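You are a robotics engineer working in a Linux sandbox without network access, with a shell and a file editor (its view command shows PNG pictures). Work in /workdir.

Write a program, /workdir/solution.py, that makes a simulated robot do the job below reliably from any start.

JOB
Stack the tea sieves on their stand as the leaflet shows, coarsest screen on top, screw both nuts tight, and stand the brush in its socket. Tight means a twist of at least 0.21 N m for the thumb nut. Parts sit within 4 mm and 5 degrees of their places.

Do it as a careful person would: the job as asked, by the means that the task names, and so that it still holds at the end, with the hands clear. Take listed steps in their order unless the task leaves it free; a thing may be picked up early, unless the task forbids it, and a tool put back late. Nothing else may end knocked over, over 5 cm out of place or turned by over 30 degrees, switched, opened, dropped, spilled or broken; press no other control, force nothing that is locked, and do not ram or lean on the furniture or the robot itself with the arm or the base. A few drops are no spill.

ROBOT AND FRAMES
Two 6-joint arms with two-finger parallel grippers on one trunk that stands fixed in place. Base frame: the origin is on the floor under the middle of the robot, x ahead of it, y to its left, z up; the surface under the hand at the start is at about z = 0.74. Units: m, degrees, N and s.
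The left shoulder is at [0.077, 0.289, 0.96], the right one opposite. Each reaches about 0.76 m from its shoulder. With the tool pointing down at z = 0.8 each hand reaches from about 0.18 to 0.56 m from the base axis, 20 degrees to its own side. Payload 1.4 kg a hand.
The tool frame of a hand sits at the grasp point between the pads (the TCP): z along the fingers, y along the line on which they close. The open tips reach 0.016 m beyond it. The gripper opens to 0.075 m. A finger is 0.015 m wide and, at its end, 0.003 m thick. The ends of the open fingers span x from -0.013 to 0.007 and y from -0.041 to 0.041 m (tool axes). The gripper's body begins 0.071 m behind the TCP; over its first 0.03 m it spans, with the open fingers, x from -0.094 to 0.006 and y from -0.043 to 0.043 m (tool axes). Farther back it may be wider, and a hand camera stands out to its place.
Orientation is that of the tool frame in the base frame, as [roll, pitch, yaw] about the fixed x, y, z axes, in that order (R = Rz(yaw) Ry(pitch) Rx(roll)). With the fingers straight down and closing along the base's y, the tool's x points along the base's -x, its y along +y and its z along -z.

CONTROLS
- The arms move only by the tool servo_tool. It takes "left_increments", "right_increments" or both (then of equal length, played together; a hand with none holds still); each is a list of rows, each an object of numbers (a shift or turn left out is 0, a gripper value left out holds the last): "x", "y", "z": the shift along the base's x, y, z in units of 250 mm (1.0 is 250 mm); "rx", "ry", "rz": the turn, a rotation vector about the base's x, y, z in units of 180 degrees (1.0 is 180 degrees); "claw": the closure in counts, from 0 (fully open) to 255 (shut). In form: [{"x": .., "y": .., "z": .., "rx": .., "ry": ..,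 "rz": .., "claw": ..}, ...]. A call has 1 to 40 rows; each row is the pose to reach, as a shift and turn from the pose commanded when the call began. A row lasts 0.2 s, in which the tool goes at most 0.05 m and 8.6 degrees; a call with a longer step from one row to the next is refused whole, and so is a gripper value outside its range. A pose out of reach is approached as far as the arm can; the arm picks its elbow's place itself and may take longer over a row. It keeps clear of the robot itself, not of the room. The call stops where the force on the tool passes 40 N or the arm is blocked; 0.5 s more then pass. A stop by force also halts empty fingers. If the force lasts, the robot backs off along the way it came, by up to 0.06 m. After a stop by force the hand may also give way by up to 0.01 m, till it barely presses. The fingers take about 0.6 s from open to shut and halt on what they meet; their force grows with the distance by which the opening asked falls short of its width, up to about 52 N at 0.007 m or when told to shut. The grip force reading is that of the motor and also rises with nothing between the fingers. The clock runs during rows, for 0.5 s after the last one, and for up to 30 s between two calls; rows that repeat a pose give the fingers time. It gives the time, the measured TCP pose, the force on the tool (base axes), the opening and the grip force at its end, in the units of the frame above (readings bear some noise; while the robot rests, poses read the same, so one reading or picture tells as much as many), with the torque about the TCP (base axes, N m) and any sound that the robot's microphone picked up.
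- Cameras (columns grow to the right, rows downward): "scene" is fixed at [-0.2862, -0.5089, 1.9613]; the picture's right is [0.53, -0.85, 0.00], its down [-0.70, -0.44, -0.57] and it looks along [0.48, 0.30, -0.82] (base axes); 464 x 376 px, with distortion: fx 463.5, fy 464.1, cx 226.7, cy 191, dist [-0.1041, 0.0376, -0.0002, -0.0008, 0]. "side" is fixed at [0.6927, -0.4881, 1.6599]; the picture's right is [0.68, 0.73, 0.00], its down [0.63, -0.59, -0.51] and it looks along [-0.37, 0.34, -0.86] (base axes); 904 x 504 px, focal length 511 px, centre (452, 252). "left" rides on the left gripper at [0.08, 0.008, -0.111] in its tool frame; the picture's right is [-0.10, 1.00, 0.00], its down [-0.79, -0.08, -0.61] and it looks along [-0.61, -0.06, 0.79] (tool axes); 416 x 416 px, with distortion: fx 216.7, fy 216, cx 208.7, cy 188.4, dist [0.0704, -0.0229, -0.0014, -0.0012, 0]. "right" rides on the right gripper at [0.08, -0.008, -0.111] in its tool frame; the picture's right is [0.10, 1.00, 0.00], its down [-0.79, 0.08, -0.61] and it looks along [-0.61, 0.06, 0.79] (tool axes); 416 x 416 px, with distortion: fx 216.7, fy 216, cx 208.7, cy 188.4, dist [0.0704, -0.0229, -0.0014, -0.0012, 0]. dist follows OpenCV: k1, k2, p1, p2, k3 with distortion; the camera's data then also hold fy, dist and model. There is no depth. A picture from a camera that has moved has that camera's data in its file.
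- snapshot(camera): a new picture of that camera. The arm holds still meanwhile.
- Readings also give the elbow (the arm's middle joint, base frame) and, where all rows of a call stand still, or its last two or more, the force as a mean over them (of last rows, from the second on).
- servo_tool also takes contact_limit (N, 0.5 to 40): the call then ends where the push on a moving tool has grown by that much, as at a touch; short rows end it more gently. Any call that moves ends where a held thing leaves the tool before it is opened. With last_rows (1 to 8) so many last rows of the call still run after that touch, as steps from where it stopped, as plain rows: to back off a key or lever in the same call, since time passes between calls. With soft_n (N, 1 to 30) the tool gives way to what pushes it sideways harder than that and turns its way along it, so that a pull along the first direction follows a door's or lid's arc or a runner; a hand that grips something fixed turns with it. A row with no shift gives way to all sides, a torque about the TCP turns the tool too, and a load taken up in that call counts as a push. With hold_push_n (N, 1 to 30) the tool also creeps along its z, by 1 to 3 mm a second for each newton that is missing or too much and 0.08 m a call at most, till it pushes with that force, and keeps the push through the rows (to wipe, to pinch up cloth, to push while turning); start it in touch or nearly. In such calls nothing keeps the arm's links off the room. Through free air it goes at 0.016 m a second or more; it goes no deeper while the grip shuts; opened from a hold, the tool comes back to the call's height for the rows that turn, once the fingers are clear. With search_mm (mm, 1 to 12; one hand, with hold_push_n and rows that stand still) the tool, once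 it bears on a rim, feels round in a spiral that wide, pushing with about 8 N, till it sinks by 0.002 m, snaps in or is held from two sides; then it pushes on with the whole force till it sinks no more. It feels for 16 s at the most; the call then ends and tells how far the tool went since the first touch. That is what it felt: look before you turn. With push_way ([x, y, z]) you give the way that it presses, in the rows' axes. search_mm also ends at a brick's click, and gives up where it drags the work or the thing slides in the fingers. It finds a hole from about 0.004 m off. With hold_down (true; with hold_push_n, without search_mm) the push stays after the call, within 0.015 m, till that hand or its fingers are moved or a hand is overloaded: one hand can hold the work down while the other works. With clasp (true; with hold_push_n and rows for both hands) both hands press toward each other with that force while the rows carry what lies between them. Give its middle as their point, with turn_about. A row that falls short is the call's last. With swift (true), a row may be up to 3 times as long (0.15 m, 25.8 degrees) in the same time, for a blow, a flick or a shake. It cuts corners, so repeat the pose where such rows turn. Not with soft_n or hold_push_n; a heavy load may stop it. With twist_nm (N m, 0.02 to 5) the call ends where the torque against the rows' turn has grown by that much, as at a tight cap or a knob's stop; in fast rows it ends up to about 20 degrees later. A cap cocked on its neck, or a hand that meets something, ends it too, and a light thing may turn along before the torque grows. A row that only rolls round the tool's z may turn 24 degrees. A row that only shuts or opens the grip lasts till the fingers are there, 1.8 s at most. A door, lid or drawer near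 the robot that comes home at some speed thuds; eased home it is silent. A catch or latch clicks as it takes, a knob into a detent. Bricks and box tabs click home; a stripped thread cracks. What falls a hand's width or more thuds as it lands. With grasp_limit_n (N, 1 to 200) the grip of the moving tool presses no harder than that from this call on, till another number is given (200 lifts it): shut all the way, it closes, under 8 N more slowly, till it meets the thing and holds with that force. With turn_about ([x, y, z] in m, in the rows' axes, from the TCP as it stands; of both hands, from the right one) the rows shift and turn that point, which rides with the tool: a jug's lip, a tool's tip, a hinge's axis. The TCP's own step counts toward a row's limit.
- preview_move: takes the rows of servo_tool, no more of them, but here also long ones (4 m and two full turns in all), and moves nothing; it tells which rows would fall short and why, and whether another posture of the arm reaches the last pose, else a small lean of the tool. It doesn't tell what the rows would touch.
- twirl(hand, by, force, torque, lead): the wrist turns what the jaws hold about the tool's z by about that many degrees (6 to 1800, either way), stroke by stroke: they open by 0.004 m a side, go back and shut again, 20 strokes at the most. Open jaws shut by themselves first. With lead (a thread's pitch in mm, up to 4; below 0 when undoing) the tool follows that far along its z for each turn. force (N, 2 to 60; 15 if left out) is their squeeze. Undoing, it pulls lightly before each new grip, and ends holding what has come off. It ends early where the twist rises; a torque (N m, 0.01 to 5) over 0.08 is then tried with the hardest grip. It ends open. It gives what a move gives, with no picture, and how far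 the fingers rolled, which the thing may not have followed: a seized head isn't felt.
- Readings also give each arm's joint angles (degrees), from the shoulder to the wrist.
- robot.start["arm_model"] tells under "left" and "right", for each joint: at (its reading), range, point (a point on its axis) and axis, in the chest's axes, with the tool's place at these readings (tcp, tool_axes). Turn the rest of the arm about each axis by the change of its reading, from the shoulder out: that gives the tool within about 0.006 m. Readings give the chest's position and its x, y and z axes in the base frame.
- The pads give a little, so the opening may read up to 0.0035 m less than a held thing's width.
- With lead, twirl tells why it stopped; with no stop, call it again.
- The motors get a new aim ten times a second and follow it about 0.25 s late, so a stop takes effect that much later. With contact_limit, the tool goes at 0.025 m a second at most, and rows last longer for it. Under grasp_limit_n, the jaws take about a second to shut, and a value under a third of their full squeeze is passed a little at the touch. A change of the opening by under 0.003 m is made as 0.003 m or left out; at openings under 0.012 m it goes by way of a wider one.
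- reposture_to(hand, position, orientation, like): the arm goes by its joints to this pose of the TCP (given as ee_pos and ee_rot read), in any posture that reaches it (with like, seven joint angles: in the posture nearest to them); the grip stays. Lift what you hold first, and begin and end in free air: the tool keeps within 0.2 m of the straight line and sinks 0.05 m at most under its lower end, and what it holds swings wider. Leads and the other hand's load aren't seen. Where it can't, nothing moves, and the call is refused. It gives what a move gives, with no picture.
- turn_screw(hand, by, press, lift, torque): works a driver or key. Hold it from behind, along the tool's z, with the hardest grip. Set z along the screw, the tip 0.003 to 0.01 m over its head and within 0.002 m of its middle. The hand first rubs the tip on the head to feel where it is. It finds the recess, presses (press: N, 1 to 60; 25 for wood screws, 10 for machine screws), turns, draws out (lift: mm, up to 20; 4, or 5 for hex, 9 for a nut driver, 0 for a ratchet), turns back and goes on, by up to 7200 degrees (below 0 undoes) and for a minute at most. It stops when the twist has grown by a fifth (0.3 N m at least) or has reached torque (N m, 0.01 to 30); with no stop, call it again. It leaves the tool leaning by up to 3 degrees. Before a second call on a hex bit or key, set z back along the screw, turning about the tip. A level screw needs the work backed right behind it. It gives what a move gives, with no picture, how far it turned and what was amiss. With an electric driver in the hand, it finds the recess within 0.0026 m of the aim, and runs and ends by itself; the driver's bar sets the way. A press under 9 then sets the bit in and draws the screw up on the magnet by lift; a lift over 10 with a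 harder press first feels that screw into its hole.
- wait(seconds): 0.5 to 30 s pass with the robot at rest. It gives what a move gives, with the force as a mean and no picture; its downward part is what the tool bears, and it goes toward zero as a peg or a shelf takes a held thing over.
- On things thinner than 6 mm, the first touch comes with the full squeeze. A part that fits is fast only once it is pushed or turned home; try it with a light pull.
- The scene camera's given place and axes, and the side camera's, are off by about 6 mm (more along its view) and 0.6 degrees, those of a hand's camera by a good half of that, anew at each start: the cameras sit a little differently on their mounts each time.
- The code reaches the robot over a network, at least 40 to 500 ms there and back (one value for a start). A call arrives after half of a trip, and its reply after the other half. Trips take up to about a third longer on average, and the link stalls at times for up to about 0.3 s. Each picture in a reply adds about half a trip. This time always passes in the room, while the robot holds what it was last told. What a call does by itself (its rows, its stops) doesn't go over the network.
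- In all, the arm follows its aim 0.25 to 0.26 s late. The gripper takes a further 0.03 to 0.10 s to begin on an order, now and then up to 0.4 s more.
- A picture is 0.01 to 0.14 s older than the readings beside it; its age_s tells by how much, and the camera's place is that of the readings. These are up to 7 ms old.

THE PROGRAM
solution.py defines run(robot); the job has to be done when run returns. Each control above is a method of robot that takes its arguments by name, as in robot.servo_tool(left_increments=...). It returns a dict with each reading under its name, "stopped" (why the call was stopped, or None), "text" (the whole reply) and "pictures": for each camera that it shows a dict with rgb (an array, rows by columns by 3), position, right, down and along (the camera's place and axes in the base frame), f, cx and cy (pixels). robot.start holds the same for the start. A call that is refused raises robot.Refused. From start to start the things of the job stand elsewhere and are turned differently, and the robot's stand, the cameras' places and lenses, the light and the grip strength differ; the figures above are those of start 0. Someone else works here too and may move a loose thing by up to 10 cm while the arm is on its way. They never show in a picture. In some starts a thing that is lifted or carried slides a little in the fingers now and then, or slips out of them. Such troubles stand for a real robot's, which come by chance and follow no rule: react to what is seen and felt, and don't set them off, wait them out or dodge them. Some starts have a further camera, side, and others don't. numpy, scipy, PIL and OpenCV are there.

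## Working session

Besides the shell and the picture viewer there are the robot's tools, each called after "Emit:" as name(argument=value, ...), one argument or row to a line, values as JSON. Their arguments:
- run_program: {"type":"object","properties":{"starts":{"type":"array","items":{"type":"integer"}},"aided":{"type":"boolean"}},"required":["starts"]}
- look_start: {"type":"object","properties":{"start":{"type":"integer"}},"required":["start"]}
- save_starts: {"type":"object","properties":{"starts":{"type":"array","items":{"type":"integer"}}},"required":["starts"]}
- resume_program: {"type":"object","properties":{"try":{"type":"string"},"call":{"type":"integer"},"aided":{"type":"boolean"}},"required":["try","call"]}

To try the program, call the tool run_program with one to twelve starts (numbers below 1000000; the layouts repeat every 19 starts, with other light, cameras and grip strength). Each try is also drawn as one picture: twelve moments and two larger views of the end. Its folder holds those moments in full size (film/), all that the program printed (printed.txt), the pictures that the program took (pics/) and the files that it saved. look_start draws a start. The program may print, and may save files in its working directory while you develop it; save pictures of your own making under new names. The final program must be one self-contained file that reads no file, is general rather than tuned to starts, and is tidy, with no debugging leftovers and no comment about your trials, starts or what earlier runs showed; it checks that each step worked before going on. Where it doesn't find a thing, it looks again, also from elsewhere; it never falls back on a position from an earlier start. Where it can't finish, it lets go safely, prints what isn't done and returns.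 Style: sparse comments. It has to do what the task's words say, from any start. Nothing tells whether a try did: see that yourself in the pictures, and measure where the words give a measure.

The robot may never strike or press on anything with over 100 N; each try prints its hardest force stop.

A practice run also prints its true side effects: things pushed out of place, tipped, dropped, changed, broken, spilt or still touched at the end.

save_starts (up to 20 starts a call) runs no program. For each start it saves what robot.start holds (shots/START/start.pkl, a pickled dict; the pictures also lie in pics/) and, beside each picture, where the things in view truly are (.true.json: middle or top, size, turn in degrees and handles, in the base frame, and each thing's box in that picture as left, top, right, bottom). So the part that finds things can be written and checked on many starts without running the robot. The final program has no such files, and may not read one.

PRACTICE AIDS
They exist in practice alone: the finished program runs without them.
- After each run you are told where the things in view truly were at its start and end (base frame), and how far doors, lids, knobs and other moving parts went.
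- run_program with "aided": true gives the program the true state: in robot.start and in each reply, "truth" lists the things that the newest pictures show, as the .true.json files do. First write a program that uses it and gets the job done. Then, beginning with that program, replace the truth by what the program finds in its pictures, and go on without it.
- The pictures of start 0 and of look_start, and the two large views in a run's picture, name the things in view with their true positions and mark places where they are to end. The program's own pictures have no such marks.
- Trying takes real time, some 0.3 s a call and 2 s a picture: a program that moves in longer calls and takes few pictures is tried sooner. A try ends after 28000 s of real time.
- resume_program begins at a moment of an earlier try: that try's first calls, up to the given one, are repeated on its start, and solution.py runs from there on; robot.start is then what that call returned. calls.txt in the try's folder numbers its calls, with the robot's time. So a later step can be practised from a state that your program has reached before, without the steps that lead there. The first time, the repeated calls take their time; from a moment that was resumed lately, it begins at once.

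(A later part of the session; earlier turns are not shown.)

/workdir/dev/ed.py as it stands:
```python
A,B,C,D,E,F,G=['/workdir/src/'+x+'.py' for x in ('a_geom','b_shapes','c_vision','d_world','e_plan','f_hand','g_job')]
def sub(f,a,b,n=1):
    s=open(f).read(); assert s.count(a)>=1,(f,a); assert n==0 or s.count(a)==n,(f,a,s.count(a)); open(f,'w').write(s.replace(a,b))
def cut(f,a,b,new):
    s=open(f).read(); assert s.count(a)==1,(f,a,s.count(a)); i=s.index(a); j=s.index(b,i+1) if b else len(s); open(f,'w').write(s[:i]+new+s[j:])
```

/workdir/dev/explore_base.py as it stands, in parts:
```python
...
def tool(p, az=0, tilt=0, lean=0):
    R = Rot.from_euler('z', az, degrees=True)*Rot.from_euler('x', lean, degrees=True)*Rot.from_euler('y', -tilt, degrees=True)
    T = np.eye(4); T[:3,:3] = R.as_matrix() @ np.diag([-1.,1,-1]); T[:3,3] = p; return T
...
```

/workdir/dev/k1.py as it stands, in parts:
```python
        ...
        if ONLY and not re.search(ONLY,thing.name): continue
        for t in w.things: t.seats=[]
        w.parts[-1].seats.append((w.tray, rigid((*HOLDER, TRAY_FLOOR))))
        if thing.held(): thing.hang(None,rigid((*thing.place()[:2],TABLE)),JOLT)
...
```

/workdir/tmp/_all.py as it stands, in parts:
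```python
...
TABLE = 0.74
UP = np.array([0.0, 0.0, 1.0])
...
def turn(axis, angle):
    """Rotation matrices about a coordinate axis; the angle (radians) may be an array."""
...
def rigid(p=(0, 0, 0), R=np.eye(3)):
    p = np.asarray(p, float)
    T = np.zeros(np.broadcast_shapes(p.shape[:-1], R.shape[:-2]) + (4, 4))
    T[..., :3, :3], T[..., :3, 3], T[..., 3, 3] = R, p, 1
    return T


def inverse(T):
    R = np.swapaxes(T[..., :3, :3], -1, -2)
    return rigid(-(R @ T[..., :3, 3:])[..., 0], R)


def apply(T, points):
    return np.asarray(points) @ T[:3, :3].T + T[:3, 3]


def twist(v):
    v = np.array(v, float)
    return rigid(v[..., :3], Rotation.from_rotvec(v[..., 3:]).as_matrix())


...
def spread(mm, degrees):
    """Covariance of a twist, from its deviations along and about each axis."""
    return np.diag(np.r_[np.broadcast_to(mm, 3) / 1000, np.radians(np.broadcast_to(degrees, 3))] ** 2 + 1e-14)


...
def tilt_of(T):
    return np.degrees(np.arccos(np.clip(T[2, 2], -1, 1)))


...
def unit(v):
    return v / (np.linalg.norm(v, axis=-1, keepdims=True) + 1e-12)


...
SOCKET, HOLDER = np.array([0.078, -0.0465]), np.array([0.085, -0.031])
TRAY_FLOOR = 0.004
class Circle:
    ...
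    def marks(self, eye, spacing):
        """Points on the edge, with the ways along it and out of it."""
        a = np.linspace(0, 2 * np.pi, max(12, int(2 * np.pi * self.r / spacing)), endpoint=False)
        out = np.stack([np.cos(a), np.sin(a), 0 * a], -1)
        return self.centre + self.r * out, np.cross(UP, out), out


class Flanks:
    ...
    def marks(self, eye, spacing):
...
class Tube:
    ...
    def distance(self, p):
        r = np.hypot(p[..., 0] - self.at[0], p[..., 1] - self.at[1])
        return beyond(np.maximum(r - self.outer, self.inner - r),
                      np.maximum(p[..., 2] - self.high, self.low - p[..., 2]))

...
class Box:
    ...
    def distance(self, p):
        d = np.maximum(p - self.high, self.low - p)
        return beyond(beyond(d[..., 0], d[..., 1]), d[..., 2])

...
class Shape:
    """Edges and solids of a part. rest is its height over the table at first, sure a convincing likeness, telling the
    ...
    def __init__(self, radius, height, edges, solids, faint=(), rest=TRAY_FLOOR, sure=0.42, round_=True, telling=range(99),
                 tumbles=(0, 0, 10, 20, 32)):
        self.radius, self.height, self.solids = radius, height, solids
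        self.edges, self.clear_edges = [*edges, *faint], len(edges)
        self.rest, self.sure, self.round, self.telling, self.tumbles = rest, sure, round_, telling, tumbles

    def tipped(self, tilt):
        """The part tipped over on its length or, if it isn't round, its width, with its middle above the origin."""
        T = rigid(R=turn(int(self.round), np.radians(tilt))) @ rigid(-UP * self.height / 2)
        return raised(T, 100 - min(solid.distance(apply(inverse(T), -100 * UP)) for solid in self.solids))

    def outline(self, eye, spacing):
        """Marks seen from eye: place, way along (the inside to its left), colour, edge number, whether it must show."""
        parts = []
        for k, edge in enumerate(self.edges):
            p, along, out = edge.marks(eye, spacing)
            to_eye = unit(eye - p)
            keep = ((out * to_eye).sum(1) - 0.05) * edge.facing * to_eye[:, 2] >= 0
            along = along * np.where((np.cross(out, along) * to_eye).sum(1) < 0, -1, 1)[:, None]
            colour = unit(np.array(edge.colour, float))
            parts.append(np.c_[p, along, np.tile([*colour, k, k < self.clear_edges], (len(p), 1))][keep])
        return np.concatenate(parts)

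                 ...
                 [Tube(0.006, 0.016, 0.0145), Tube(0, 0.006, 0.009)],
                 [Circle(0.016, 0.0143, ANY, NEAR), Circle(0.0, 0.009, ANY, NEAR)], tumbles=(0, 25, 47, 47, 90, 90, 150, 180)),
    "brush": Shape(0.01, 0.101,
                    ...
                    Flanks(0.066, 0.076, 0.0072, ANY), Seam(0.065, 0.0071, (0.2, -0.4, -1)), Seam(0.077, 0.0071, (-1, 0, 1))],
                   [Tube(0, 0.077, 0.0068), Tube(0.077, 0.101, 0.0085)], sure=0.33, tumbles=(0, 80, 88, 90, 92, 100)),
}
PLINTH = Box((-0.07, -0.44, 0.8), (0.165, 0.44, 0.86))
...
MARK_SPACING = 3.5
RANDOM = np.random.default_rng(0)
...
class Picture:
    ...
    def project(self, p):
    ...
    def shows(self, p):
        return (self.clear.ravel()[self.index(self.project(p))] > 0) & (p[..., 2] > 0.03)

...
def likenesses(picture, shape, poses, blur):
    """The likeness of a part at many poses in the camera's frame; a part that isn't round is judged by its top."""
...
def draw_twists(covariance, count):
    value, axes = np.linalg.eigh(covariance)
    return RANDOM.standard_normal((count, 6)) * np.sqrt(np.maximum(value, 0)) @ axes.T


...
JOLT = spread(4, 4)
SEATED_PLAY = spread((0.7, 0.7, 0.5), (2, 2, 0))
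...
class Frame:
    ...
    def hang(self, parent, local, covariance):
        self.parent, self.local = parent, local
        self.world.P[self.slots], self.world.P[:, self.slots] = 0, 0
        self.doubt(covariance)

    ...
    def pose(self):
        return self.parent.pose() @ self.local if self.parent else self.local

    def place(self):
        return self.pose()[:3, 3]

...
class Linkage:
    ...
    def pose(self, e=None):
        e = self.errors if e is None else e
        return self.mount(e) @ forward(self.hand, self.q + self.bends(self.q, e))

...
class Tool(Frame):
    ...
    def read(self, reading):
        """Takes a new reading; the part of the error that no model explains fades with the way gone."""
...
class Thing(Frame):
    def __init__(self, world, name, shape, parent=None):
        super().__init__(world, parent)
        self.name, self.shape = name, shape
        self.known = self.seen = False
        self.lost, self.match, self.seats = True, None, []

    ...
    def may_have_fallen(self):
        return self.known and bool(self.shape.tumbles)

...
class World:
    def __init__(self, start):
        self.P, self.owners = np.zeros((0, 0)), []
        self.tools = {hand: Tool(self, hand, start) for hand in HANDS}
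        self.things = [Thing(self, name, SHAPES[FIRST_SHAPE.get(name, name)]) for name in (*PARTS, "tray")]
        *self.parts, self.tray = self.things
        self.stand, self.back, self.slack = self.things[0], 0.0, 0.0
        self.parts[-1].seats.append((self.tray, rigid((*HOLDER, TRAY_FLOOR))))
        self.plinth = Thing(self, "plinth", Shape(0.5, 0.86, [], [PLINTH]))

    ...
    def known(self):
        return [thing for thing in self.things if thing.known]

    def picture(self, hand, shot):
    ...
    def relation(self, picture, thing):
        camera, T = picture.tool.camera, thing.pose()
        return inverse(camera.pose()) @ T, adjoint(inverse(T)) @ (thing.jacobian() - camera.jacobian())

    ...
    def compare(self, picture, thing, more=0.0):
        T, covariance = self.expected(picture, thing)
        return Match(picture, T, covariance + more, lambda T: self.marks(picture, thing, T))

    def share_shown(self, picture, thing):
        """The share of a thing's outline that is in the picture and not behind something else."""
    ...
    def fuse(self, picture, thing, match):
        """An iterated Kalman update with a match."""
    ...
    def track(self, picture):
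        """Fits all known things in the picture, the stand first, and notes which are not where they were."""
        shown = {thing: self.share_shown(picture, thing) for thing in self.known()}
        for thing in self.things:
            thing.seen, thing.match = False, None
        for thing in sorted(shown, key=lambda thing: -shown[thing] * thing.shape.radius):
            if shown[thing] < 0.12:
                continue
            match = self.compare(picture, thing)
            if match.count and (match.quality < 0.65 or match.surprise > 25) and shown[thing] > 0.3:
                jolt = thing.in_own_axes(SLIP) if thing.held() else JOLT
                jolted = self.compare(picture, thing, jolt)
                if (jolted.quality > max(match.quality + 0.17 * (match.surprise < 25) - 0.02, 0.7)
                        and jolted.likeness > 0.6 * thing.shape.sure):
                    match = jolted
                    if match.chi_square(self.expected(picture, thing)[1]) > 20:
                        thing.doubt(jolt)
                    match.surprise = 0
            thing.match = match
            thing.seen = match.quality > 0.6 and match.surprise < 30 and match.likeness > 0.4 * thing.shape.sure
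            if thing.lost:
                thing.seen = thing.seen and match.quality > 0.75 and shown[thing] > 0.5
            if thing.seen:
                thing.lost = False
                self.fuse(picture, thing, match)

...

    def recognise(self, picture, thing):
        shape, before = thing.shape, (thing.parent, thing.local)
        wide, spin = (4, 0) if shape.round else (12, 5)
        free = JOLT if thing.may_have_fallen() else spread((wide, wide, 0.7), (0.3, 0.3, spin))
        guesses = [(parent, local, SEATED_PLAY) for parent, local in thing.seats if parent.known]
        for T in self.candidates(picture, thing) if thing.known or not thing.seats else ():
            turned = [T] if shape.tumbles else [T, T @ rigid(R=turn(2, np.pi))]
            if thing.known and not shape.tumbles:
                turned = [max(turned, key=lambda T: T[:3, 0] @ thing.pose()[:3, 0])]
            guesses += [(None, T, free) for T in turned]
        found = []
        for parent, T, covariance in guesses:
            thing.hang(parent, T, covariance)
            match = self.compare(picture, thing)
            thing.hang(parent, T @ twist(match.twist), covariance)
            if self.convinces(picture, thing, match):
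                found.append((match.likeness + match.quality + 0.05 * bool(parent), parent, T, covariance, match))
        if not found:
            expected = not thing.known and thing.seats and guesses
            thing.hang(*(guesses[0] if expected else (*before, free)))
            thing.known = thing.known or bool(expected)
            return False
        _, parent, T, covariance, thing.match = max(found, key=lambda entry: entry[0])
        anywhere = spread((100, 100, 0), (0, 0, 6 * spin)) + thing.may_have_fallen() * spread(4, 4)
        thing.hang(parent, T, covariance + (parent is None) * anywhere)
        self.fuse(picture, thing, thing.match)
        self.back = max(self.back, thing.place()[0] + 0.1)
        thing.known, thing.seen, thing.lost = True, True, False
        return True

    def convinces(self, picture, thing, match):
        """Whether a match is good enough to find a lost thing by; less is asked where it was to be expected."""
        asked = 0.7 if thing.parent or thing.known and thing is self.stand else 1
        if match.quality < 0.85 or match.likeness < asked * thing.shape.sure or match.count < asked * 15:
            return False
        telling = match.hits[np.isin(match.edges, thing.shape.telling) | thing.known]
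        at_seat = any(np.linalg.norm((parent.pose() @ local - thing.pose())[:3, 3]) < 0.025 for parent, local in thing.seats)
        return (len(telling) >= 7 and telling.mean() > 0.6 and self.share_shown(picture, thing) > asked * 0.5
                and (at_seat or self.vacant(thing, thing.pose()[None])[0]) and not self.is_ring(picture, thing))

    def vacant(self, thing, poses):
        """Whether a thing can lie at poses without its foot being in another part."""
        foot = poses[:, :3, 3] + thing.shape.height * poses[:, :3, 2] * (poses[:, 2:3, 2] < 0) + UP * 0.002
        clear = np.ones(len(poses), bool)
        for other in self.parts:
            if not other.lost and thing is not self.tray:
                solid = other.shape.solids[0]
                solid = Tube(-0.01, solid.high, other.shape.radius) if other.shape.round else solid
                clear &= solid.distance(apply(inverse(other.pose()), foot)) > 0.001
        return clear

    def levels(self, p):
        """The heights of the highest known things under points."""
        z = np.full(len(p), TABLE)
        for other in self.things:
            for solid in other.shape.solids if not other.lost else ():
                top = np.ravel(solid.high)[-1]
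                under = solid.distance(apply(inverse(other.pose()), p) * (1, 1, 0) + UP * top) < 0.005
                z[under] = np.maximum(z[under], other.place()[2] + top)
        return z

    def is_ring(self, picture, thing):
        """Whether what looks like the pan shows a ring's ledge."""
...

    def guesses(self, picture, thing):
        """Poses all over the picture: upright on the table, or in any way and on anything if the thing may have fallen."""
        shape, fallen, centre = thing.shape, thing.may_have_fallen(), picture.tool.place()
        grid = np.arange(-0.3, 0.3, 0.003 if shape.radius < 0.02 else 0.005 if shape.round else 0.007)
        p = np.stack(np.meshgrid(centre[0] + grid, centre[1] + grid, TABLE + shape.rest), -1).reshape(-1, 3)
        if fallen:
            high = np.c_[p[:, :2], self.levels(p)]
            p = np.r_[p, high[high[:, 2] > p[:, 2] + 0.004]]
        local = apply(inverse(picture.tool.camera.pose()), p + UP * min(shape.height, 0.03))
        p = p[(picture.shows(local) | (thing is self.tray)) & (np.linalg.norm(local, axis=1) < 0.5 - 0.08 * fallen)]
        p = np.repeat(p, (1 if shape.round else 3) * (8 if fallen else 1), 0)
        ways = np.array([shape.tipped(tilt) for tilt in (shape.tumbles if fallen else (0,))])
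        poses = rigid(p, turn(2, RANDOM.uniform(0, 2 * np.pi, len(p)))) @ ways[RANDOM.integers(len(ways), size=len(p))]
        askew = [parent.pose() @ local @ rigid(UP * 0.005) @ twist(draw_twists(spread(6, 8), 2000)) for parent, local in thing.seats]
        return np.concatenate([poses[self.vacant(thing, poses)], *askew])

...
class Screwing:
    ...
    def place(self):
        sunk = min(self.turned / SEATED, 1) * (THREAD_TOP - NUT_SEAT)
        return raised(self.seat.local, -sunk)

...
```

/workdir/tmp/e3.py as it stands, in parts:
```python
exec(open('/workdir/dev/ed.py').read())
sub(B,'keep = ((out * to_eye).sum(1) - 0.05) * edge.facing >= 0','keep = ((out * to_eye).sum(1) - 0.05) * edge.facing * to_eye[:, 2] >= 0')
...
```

View /workdir/tmp/a.png

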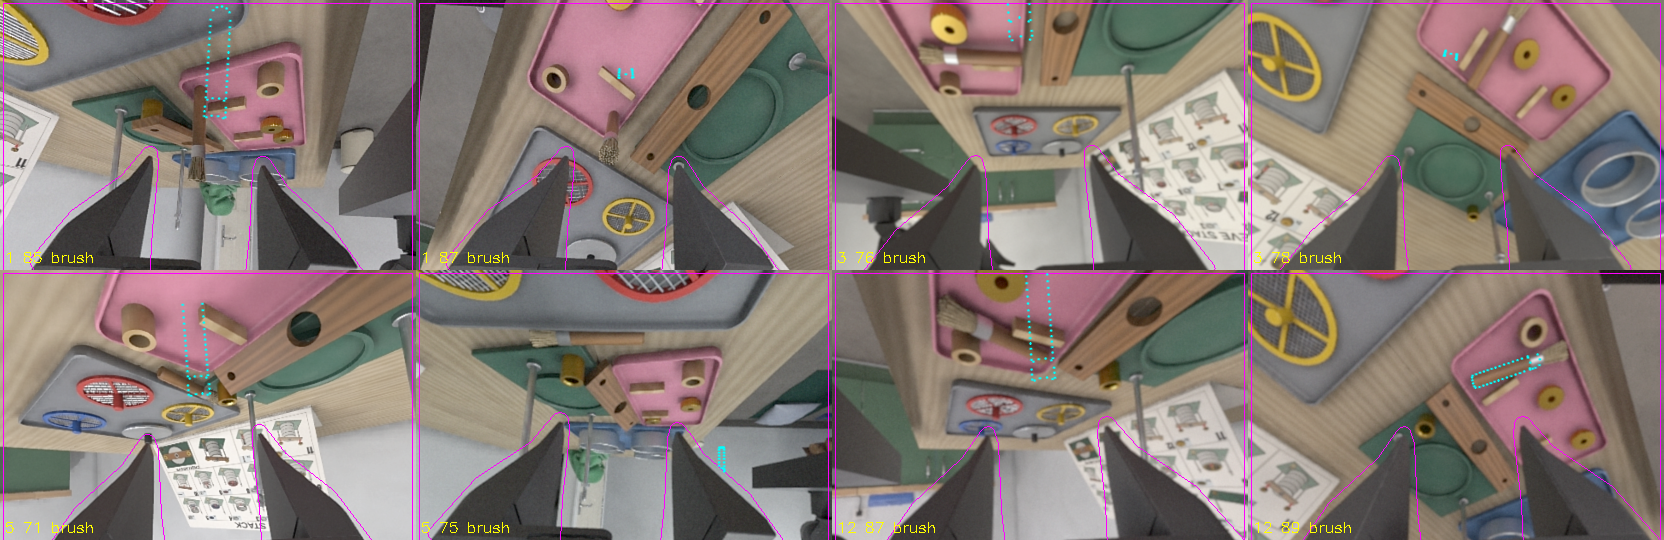

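```bash
cd /workdir && export OMP_NUM_THREADS=1 && cp -r src tmp/src_ctx9_start && python - <<'EOF'
exec(open('dev/ed.py').read())
cut(B,'    def tipped(self, tilt):','    def outline(self','''    def lying(self, ways):
        """Poses for rows of x, y, the level under the part, its bearing and its tilt (the bar's is about its length)."""
        R, middle = turn(2, ways[:, 3]) @ turn(int(self.round), ways[:, 4]), UP * self.height / 2
        lift = 100 - np.min([solid.distance(middle - 100 * R[:, 2]) for solid in self.solids], 0)
        return rigid(ways[:, :3] + lift[:, None] * UP - R @ middle, R)

''')
sub(B,'tumbles=(0, 0, 10, 20, 32)','tumbles=(0, 8, 16, 25, 34, 43)')
sub(B,'tumbles=(0, 25, 47, 47, 90, 90, 150, 180)','tumbles=(0, 25, 47, 90, 90, 155, 180)')
sub(B,'tumbles=(0, 80, 88, 90, 92, 100)','tumbles=(0, 30, 60, 82, 87, 90, 90, 90, 93, 98)')
sub(D,'self.lost, self.match, self.seats = True, None, []','self.lost, self.match, self.seats = True, None, {}')
sub(D,'self.parts[-1].seats.append((self.tray, rigid((*HOLDER, TRAY_FLOOR))))','self.parts[-1].seats[self.tray] = rigid((*HOLDER, TRAY_FLOOR))')
sub(D,'Shape(0.5, 0.86, [], [PLINTH])','Shape(0.5, 0.86, [], [Box(PLINTH.low, PLINTH.high + (0.012, 0, 0.004))])')
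sub(D,'''        shown = {thing: self.share_shown(picture, thing) for thing in self.known()}
''','''        shown = {thing: self.share_shown(picture, thing) for thing in self.known() if not (thing.lost and thing.shape.tumbles)}
''')
cut(D,'    def recognise(self, picture, thing):','    def vacant(self','''    def recognise(self, picture, thing):
        shape, before, found = thing.shape, (thing.parent, thing.local), []
        wide, spin = (4, 0) if shape.round else (12, 5)
        flat = spread((wide, wide, 0.7), (0.3, 0.3, spin))
        guesses = [(parent, local, SEATED_PLAY, 0.1) for parent, local in thing.seats.items() if parent.known]
        for T in self.candidates(picture, thing) if thing.known or not thing.seats else ():
            turned = [T] if shape.tumbles else [T, T @ rigid(R=turn(2, np.pi))]
            if thing.known and not shape.tumbles:
                turned = [max(turned, key=lambda T: T[:3, 0] @ thing.pose()[:3, 0])]
            guesses += [(None, T, flat, 0.1) if tilt_of(T) < 0.1 else (None, T, JOLT, 0.0) for T in turned]
        for parent, T, covariance, liking in guesses + [(*before, JOLT, 0.0)] * thing.may_have_fallen():
            thing.hang(parent, T, covariance)
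            match = self.compare(picture, thing)
            thing.hang(parent, T @ twist(match.twist), covariance)
            if self.convinces(picture, thing, match):
                found.append((match.likeness + match.quality + liking, parent, T, covariance, match))
        if not found:
            expected = bool(guesses and thing.seats and not thing.known)
            thing.hang(*(guesses[0][:3] if expected else (*before, JOLT if shape.tumbles else flat)))
            thing.known |= expected
            return False
        _, parent, T, covariance, thing.match = max(found, key=lambda entry: entry[0])
        anywhere = spread((100, 100, 0), (0, 0, 6 * spin)) + thing.may_have_fallen() * spread(4, 4)
        thing.hang(parent, T, covariance + (parent is None) * anywhere)
        self.fuse(picture, thing, thing.match)
        self.back = max(self.back, thing.place()[0] + 0.1)
        thing.known, thing.seen, thing.lost = True, True, False
        return True

    def convinces(self, picture, thing, match):
        """Whether a match is good enough to find a lost thing by; less is asked where it was to be expected."""
        asked = 0.7 if thing.parent or thing.known and thing is self.stand else 0.9 if thing.may_have_fallen() else 1
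        if match.quality < max(0.85 * asked, 0.75) or match.likeness < asked * thing.shape.sure or match.count < asked * 15:
            return False
        telling = match.hits[np.isin(match.edges, thing.shape.telling) | thing.known]
        at_seat = any(np.linalg.norm(apply(parent.pose(), local[:3, 3]) - thing.place()) < 0.025
                      for parent, local in thing.seats.items())
        return (len(telling) >= 7 and telling.mean() > 0.6 and self.share_shown(picture, thing) > asked * 0.5
                and (at_seat or self.vacant(thing, thing.pose()[None])[0]) and not self.is_ring(picture, thing))

''')
cut(D,'    def guesses(self, picture, thing):',None,'''    def ways_to_lie(self, picture, thing):
        """Guesses all over the picture: upright on the table, or in any way and on anything if the thing may have fallen."""
        shape, fallen, centre = thing.shape, thing.may_have_fallen(), picture.tool.place()
        grid = np.arange(-0.3, 0.3, 0.003 if shape.radius < 0.02 else 0.005 if shape.round else 0.007)
        p = np.stack(np.meshgrid(centre[0] + grid, centre[1] + grid, TABLE + shape.rest), -1).reshape(-1, 3)
        if fallen:
            high = np.c_[p[:, :2], self.levels(p)]
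            p = np.r_[p, high[high[:, 2] > p[:, 2] + 0.004]]
        askew = [apply(parent.pose(), local[:3, 3] + draw_twists(spread(6, 0), 500)[:, :3]) for parent, local in thing.seats.items()]
        p = np.concatenate([p[self.vacant(thing, rigid(p))], *askew])
        local = apply(inverse(picture.tool.camera.pose()), p + UP * min(shape.height, 0.03))
        p = p[(picture.shows(local) | (thing is self.tray)) & (np.linalg.norm(local, axis=1) < 0.5 - 0.08 * fallen)]
        tilts = np.repeat(shape.tumbles if fallen else 0, 1 if shape.round else 3)
        ways = np.c_[np.repeat(p, len(tilts), 0), np.zeros((len(p) * len(tilts), 2))]
        ways[:, 3], ways[:, 4] = RANDOM.uniform(0, 2 * np.pi, len(ways)), np.tile(np.radians(tilts), len(p))
        return ways

    def candidates(self, picture, thing):
        """The likeliest poses for a thing, sifted from coarse to fine."""
        shape, fallen, ways, best = thing.shape, thing.may_have_fallen(), self.ways_to_lie(picture, thing), []
        size = max(shape.radius, shape.height / 2 * shape.round)
        for blur, keep, jitter in ((2.5 if shape.round else 5, 25, 0.003), (2.5, 10, 0.002), (1.5, 7, 0.001), (1, 7, 0)):
            if len(ways) == 0:
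                break
            poses, leaning = shape.lying(ways), np.abs(np.sin(2 * ways[:, 4])) > 1e-6
            score = likenesses(picture, shape, inverse(picture.tool.camera.pose()) @ poses, blur) - 0.04 * leaning
            order, groups = np.argsort(-score)[:3000], []
            while len(order) and len(groups) < 6 + 6 * fallen:
                near = np.linalg.norm(ways[order, :2] - ways[order[0], :2], axis=1) < min(size, 0.04)
                near &= (poses[order, :3, 2] @ poses[order[0], :3, 2] > 0.85) & (leaning[order] == leaning[order[0]])
                groups.append(order[near][:keep])
                order = order[~near]
            best = [poses[group[0]] for group in groups[:4 + 4 * fallen] if score[group[0]] > 0.3 * shape.sure]
            kept = np.repeat(np.concatenate(groups), 12 + 12 * fallen)
            freedom = (1, 1, 0, 1.5 / size, 0) + leaning[kept, None] * (0, 0, 0.5, 0, 0.8 / size)
            ways = ways[kept] + jitter * freedom * RANDOM.standard_normal(freedom.shape)
        return best
''')
f='dev/k1.py'
sub(f,"for t in w.things: t.seats=[]","for t in w.things: t.seats={}")
sub(f,"w.parts[-1].seats.append((w.tray, rigid((*HOLDER, TRAY_FLOOR))))","w.parts[-1].seats[w.tray]=rigid((*HOLDER, TRAY_FLOOR))")
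EOF
(W=4 T='nut' python dev/k1.py > tmp/k1a.txt 2>&1 &); OUT=tmp/b.png T='brush|ring|bar|screen|lid|pan' python dev/k1.py > tmp/k1b.txt 2>&1; cat tmp/k1a.txt tmp/k1b.txt
```

```text
8 41 nut none ('T', 752, 0) 0.9s
      truth [430. 132. 752.]
      [430. 132. 752.] tilt 0 q 0.00 l 0.00 n 0 shown 0.27 vac True False
      [430. 133. 752.] tilt 7 q 0.00 l 0.00 n 0 shown 0.27 vac True False
      [426. 131. 757.] tilt 25 q 0.00 l 0.00 n 0 shown 0.33 vac True False
      [429. 131. 755.] tilt 34 q 0.84 l 0.52 n 11 shown 0.33 vac True False
8 43 nut WRONG [-71.  95.  13.] tilt 158 q 0.81 l 0.42 n 35 ('T', 752, 0) 1.2s
      truth [432. 132. 752.]
      [363. 226. 768.] tilt 0 q 0.69 l 0.61 n 34 shown 1.00 vac True False
      [360. 226. 762.] tilt 8 q 0.86 l 0.60 n 35 shown 1.00 vac False False
      [430. 131. 752.] tilt 0 q 0.00 l 0.00 n 0 shown 0.00 vac True False
      [358. 225. 769.] tilt 44 q 0.68 l 0.52 n 35 shown 1.00 vac True False
9 62 nut WRONG [-0.  3. -0.] tilt 92 q 0.81 l 0.42 n 18 ('T', 757, 45) 1.1s
      truth [395. -25. 757.]
      [ 475. -174.  758.] tilt 90 q 0.00 l 0.00 n 0 shown 0.28 vac True False
      [ 478. -167.  758.] tilt 90 q 0.00 l 0.00 n 0 shown 0.12 vac True False
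      [ 486. -135.  764.] tilt 88 q 0.85 l 0.40 n 12 shown 0.44 vac True False
      [ 474. -169.  758.] tilt 90 q 0.00 l 0.00 n 0 shown 0.15 vac True False
29 of 32
1 34 bar WRONG [-123.  -15.   14.] tilt 55 q 0.95 l 0.63 n 38 ('T', 769, 9) 1.7s
1 85 brush none ('T', 795, 2) 2.1s
1 87 brush none ('T', 795, 1) 2.1s
2 148 ring none ('T', 785, 31) 0.7s
2 166 pan WRONG [-102.  -20.   16.] tilt 50 q 0.96 l 0.65 n 117 ('T', 759, 0) 1.4s
3 76 brush none ('T', 757, 93) 2.0s
3 136 ring WRONG [-205.  -16.   13.] tilt 39 q 0.94 l 0.44 n 18 ('T', 786, 33) 0.8s
5 25 bar WRONG [   4. -158.  -11.] tilt 40 q 0.79 l 0.36 n 91 ('T', 754, 150) 1.4s
5 75 brush none ('T', 749, 88) 2.0s
12 33 bar WRONG [-1. -3. -5.] tilt 2 q 0.89 l 0.58 n 116 ('T', 750, 16) 1.5s
12 87 brush none ('T', 753, 88) 2.1s
12 148 ring none ('T', 790, 44) 1.0s
12 150 ring none ('T', 790, 44) 0.8s
77 of 90
```

```bash
cd /workdir && export OMP_NUM_THREADS=1 && W=5 T='brush|ring|bar|pan' python dev/k1.py 1 2 3 5 12
```

```text
1 34 bar WRONG [-123.  -15.   14.] tilt 55 q 0.95 l 0.63 n 38 ('T', 769, 9) 1.7s
      truth [374.  84. 769.]
      [217. 103. 758.] tilt 58 q 0.80 l 0.32 n 112 shown 0.95 vac True True
      [399. -45. 755.] tilt 53 q 0.94 l 0.50 n 50 shown 0.75 vac True True
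      [374.  84. 768.] tilt 10 q 1.00 l 0.58 n 125 shown 1.00 vac True True
      [374.  83. 754.] tilt 0 q 0.77 l 0.43 n 102 shown 0.85 vac True True
      [373.  84. 769.] tilt 14 q 0.94 l 0.57 n 125 shown 1.00 vac True True
1 85 brush none ('T', 795, 2) 2.0s
      truth [341.   4. 795.]
      [272.   2. 795.] tilt 2 q 0.33 l -0.15 n 30 shown 0.68 vac True False
      [ 402. -131.  775.] tilt 62 q 0.68 l 0.49 n 19 shown 0.95 vac True False
      [330. 177. 753.] tilt 91 q 0.54 l 0.34 n 33 shown 0.94 vac True False
      [483. 105. 756.] tilt 91 q 0.56 l 0.35 n 31 shown 1.00 vac True False
      [313. 148. 763.] tilt 78 q 0.56 l 0.31 n 22 shown 0.86 vac True False
1 87 brush none ('T', 795, 1) 2.0s
      truth [343.   3. 795.]
      [271.   3. 795.] tilt 0 q 0.00 l 0.00 n 0 shown 0.61 vac True False
      [272.  16. 795.] tilt 23 q 0.00 l 0.00 n 0 shown 0.38 vac True False
      [419. 124. 756.] tilt 90 q 0.69 l 0.38 n 40 shown 1.00 vac True False
      [238.  12. 752.] tilt 91 q 0.66 l 0.29 n 20 shown 0.75 vac True False
      [ 474. -201.  778.] tilt 61 q 0.00 l 0.00 n 0 shown 0.83 vac False False
2 148 ring none ('T', 785, 31) 0.7s
      truth [455. 442. 785.]
      [497. 559. 793.] tilt 40 q 0.52 l 0.21 n 25 shown 1.00 vac True False
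      [456. 190. 798.] tilt 46 q 0.54 l 0.19 n 27 shown 0.97 vac True False
      [508. 345. 818.] tilt 15 q 0.45 l 0.27 n 129 shown 1.00 vac True False
      [453. 120. 795.] tilt 43 q 0.28 l 0.00 n 69 shown 0.77 vac True False
      [503. 217. 794.] tilt 48 q 0.90 l 0.36 n 21 shown 0.51 vac True False
2 166 pan WRONG [-102.  -20.   16.] tilt 50 q 0.96 l 0.65 n 117 ('T', 759, 0) 1.3s
      truth [530. 480. 759.]
      [428. 462. 771.] tilt 0 q 0.97 l 0.70 n 115 shown 1.00 vac True False
      [530. 479. 759.] tilt 0 q 0.93 l 0.49 n 103 shown 0.92 vac True True
      [428. 459. 760.] tilt 0 q 0.32 l 0.35 n 109 shown 0.97 vac True False
      [530. 479. 759.] tilt 1 q 0.92 l 0.48 n 101 shown 0.91 vac True True
      [429. 461. 787.] tilt 49 q 0.63 l 0.38 n 121 shown 1.00 vac True False
3 76 brush none ('T', 757, 93) 1.8s
      truth [361.  45. 757.]
      [324.  -7. 795.] tilt 1 q 0.15 l 0.09 n 25 shown 0.69 vac True False
      [529. -77. 756.] tilt 90 q 0.56 l 0.37 n 31 shown 1.00 vac True False
      [359.  35. 756.] tilt 89 q 0.64 l 0.36 n 44 shown 1.00 vac True False
      [386. -77. 753.] tilt 94 q 0.59 l 0.31 n 37 shown 1.00 vac True False
      [532. -79. 755.] tilt 87 q 0.59 l 0.37 n 31 shown 1.00 vac True False
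3 136 ring WRONG [-205.  -16.   13.] tilt 39 q 0.94 l 0.44 n 18 ('T', 786, 33) 0.8s
      truth [438. 294. 786.]
      [232. 278. 799.] tilt 39 q 0.94 l 0.44 n 18 shown 0.71 vac True True
      [398. 123. 803.] tilt 48 q 0.45 l 0.28 n 26 shown 0.78 vac True False
      [383. 159. 795.] tilt 53 q 0.66 l 0.33 n 23 shown 0.62 vac True False
      [356. 357. 788.] tilt 45 q 0.18 l 0.19 n 117 shown 1.00 vac True False
      [355. 394. 790.] tilt 37 q 0.22 l 0.22 n 110 shown 0.94 vac True False
5 25 bar WRONG [   4. -158.  -11.] tilt 40 q 0.79 l 0.36 n 91 ('T', 754, 150) 1.4s
      truth [518.  44. 754.]
      [519.  36. 743.] tilt 24 q 0.62 l 0.63 n 117 shown 0.88 vac True False
      [516.  40. 745.] tilt 0 q 0.50 l 0.54 n 113 shown 0.94 vac True False
      [514.  44. 754.] tilt 23 q 0.53 l 0.46 n 86 shown 1.00 vac True False
      [517.  40. 745.] tilt 0 q 0.55 l 0.53 n 115 shown 0.95 vac True False
      [385.  38. 745.] tilt 0 q 0.24 l 0.17 n 38 shown 0.45 vac True False
5 75 brush none ('T', 749, 88) 2.0s
      truth [532. -99. 749.]
      [426. -45. 796.] tilt 1 q 0.19 l -0.10 n 28 shown 0.68 vac True False
      [519.  38. 760.] tilt 76 q 0.62 l 0.40 n 14 shown 0.82 vac False False
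      [602. 114. 756.] tilt 91 q 0.51 l 0.26 n 28 shown 0.84 vac True False
      [498. -92. 754.] tilt 89 q 0.48 l 0.27 n 49 shown 1.00 vac True False
      [583. 113. 756.] tilt 89 q 0.44 l 0.37 n 18 shown 0.72 vac True False
12 33 bar WRONG [-1. -3. -5.] tilt 2 q 0.89 l 0.58 n 116 ('T', 750, 16) 1.4s
      truth [370.  48. 750.]
      [369.  45. 745.] tilt 0 q 0.88 l 0.58 n 118 shown 1.00 vac True True
      [369.  45. 745.] tilt 16 q 0.88 l 0.59 n 120 shown 0.78 vac True True
      [368.  45. 743.] tilt 13 q 0.73 l 0.53 n 91 shown 0.72 vac True False
      [ 416. -109.  756.] tilt 51 q 0.69 l 0.32 n 57 shown 0.86 vac True False
      [ 375. -109.  761.] tilt 40 q 0.98 l 0.53 n 57 shown 0.74 vac True True
12 87 brush none ('T', 753, 88) 2.0s
      truth [291. -20. 753.]
      [255. -44. 795.] tilt 6 q 0.29 l 0.03 n 33 shown 0.73 vac True False
      [ 445. -114.  755.] tilt 90 q 0.59 l 0.37 n 31 shown 1.00 vac True False
      [291.  -7. 752.] tilt 87 q 0.69 l 0.38 n 45 shown 0.83 vac True False
      [327. -85. 755.] tilt 90 q 0.48 l 0.32 n 37 shown 1.00 vac True False
      [308. -88. 754.] tilt 91 q 0.40 l 0.29 n 39 shown 1.00 vac True False
12 148 ring none ('T', 790, 44) 1.0s
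      truth [396. 234. 790.]
      [394. 233. 790.] tilt 44 q 0.86 l 0.54 n 187 shown 1.00 vac False False
      [390. 223. 791.] tilt 39 q 0.71 l 0.46 n 179 shown 0.96 vac True False
      [401. 227. 765.] tilt 0 q 0.31 l 0.24 n 156 shown 0.95 vac True False
      [426.  84. 769.] tilt 0 q 0.40 l 0.15 n 129 shown 1.00 vac True False
      [401. 228. 763.] tilt 5 q 0.35 l 0.25 n 166 shown 0.94 vac True False
12 150 ring none ('T', 790, 44) 0.8s
      truth [398. 233. 790.]
      [422. 436. 825.] tilt 45 q 0.48 l 0.33 n 26 shown 1.00 vac True False
      [304. 242. 792.] tilt 51 q 0.64 l 0.30 n 114 shown 1.00 vac True False
      [368. 425. 839.] tilt 32 q 0.59 l 0.09 n 32 shown 0.58 vac True False
      [302. 275. 788.] tilt 51 q 0.71 l 0.32 n 105 shown 0.90 vac True False
      [417. 364. 817.] tilt 43 q 0.58 l 0.20 n 108 shown 0.92 vac True False
25 of 38
```

View /workdir/tmp/a.png

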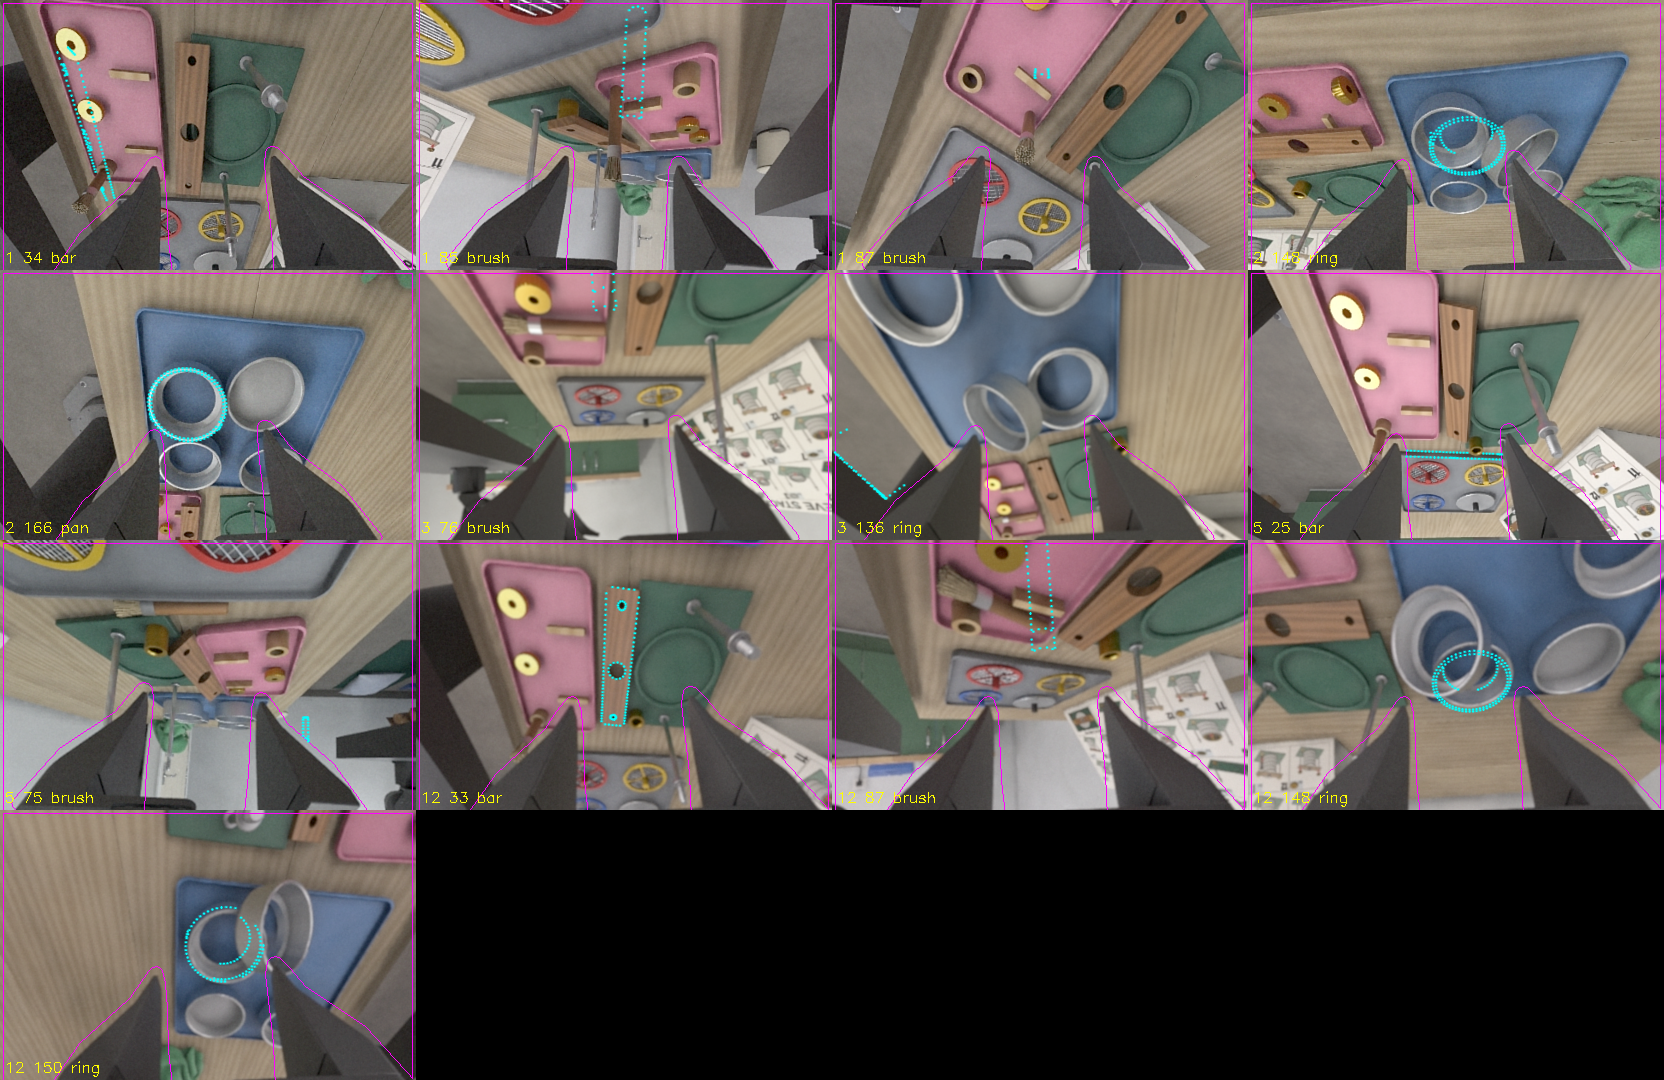

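```bash
cd /workdir && export OMP_NUM_THREADS=1 && python - <<'EOF'
exec(open('dev/ed.py').read())
cut(D,'    def vacant(self','    def levels(self','''    def vacant(self, thing, poses):
        """Whether a thing can lie at poses without its middle being in another part."""
        middles, clear = poses[:, :3, 3] + poses[:, :3, 2] * thing.shape.height / 2, np.ones(len(poses), bool)
        for other in self.parts:
            if not other.lost and thing is not self.tray:
                solid = other.shape.solids[0]
                if other.shape.round:
                    solid = Tube(-0.01, solid.high, solid.outer, solid.inner if thing.shape.radius < solid.inner else -1)
                clear &= solid.distance(apply(inverse(other.pose()), middles)) > 0.001
        return clear

    def explained(self, picture, thing):
        """The share of a thing's edges that lie on those of the things which were seen in the picture."""
        def pixels(thing):
            T = self.relation(picture, thing)[0]
            return picture.project(apply(T, self.marks(picture, thing, T)[:, :3]))

        others = np.concatenate([np.full((1, 2), -9)] + [pixels(other) for other in self.things if other.seen])
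        return np.mean(np.linalg.norm(pixels(thing)[:, None] - others, axis=-1).min(1) < 0.6 * MARK_SPACING)

''')
sub(D,'''                and (at_seat or self.vacant(thing, thing.pose()[None])[0]) and not self.is_ring(picture, thing))''',
'''                and (at_seat or self.vacant(thing, thing.pose()[None])[0] and self.explained(picture, thing) < 0.45)
                and not self.is_ring(picture, thing))''')
cut(D,'        askew = [apply(parent','    def candidates','''        p = np.concatenate([p] + [apply(parent.pose() @ local, RANDOM.normal(0, 0.006, (500, 3)))
                                  for parent, local in thing.seats.items()])
        local = apply(inverse(picture.tool.camera.pose()), p + UP * min(shape.height, 0.03))
        p = p[(picture.shows(local) | (thing is self.tray)) & (np.linalg.norm(local, axis=1) < 0.5 - 0.08 * fallen)]
        tilts = np.repeat(shape.tumbles if fallen else 0, 3 if not shape.round or fallen and shape.radius > 0.02 else 1)
        ways = np.c_[np.repeat(p, len(tilts), 0), np.zeros((len(p) * len(tilts), 2))]
        ways[:, 3], ways[:, 4] = RANDOM.uniform(0, 2 * np.pi, len(ways)), np.tile(np.radians(tilts), len(p))
        return ways[self.vacant(thing, shape.lying(ways)) | bool(thing.seats)]

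''')
cut(D,'    def candidates',None,'''    def candidates(self, picture, thing):
        """The likeliest poses for a thing, sifted from coarse to fine."""
        shape, fallen, ways, best = thing.shape, thing.may_have_fallen(), self.ways_to_lie(picture, thing), []
        size, camera = max(shape.radius, shape.height / 2 * shape.round), picture.tool.camera.pose()
        coarse = [(5, 25, 0.003)] if not shape.round else [(3.5, 25, 0.003)] * (fallen and size > 0.02) + [(2.5, 25, 0.003)]
        for blur, keep, jitter in coarse + [(2.5, 10, 0.002), (1.5, 7, 0.001), (1, 7, 0)]:
            if len(ways) == 0:
                break
            poses, leaning = shape.lying(ways), np.abs(np.sin(2 * ways[:, 4])) > 1e-6
            # A flat part that is seen edge on is like any straight line.
            edge_on = (poses[:, :3, 2] * unit(camera[:3, 3] - poses[:, :3, 3])).sum(1) < 0.45
            score = likenesses(picture, shape, inverse(camera) @ poses, blur) - leaning * (0.04 + edge_on * (shape.radius > 0.02))
            order, groups = np.argsort(-score)[:3000], []
            while len(order) and len(groups) < 6 + 6 * fallen:
                near = np.linalg.norm(ways[order, :2] - ways[order[0], :2], axis=1) < min(size, 0.04)
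                near &= (poses[order, :3, 2] @ poses[order[0], :3, 2] > 0.85) & (leaning[order] == leaning[order[0]])
                groups.append(order[near][:keep])
                order = order[~near]
            best = [poses[group[0]] for group in groups[:4 + 4 * fallen] if score[group[0]] > 0.3 * shape.sure]
            kept = np.repeat(np.concatenate(groups), 12 + 12 * fallen)
            steps = RANDOM.normal(0, jitter, (len(kept), 5)) * np.where(leaning[kept, None], 1, (1, 1, 0, 1, 0))
            steps *= (size / shape.radius, 1, 0.5, 1.5 / size, 0.8 / size)
            ways = ways[kept] + np.c_[(turn(2, ways[kept, 3]) @ steps[:, :3, None])[..., 0], steps[:, 3:]]
        return best
''')
EOF
(W=4 T='nut|brush' python dev/k1.py > tmp/k1a.txt 2>&1 &); OUT=tmp/b.png T='ring|bar|screen|lid|pan' python dev/k1.py > tmp/k1b.txt 2>&1; cat tmp/k1a.txt tmp/k1b.txt
```

```text
Traceback (most recent call last):
  File "/workdir/dev/k1.py", line 2, in <module>
    exec(open('/workdir/dev/lib.py').read()); exec(open('/workdir/dev/devrun.py').read())
    ~~~~^^^^^^^^^^^^^^^^^^^^^^^^^^^^^^^^^^^^
  File "<string>", line 6, in <module>
NameError: name 'np' is not defined
```

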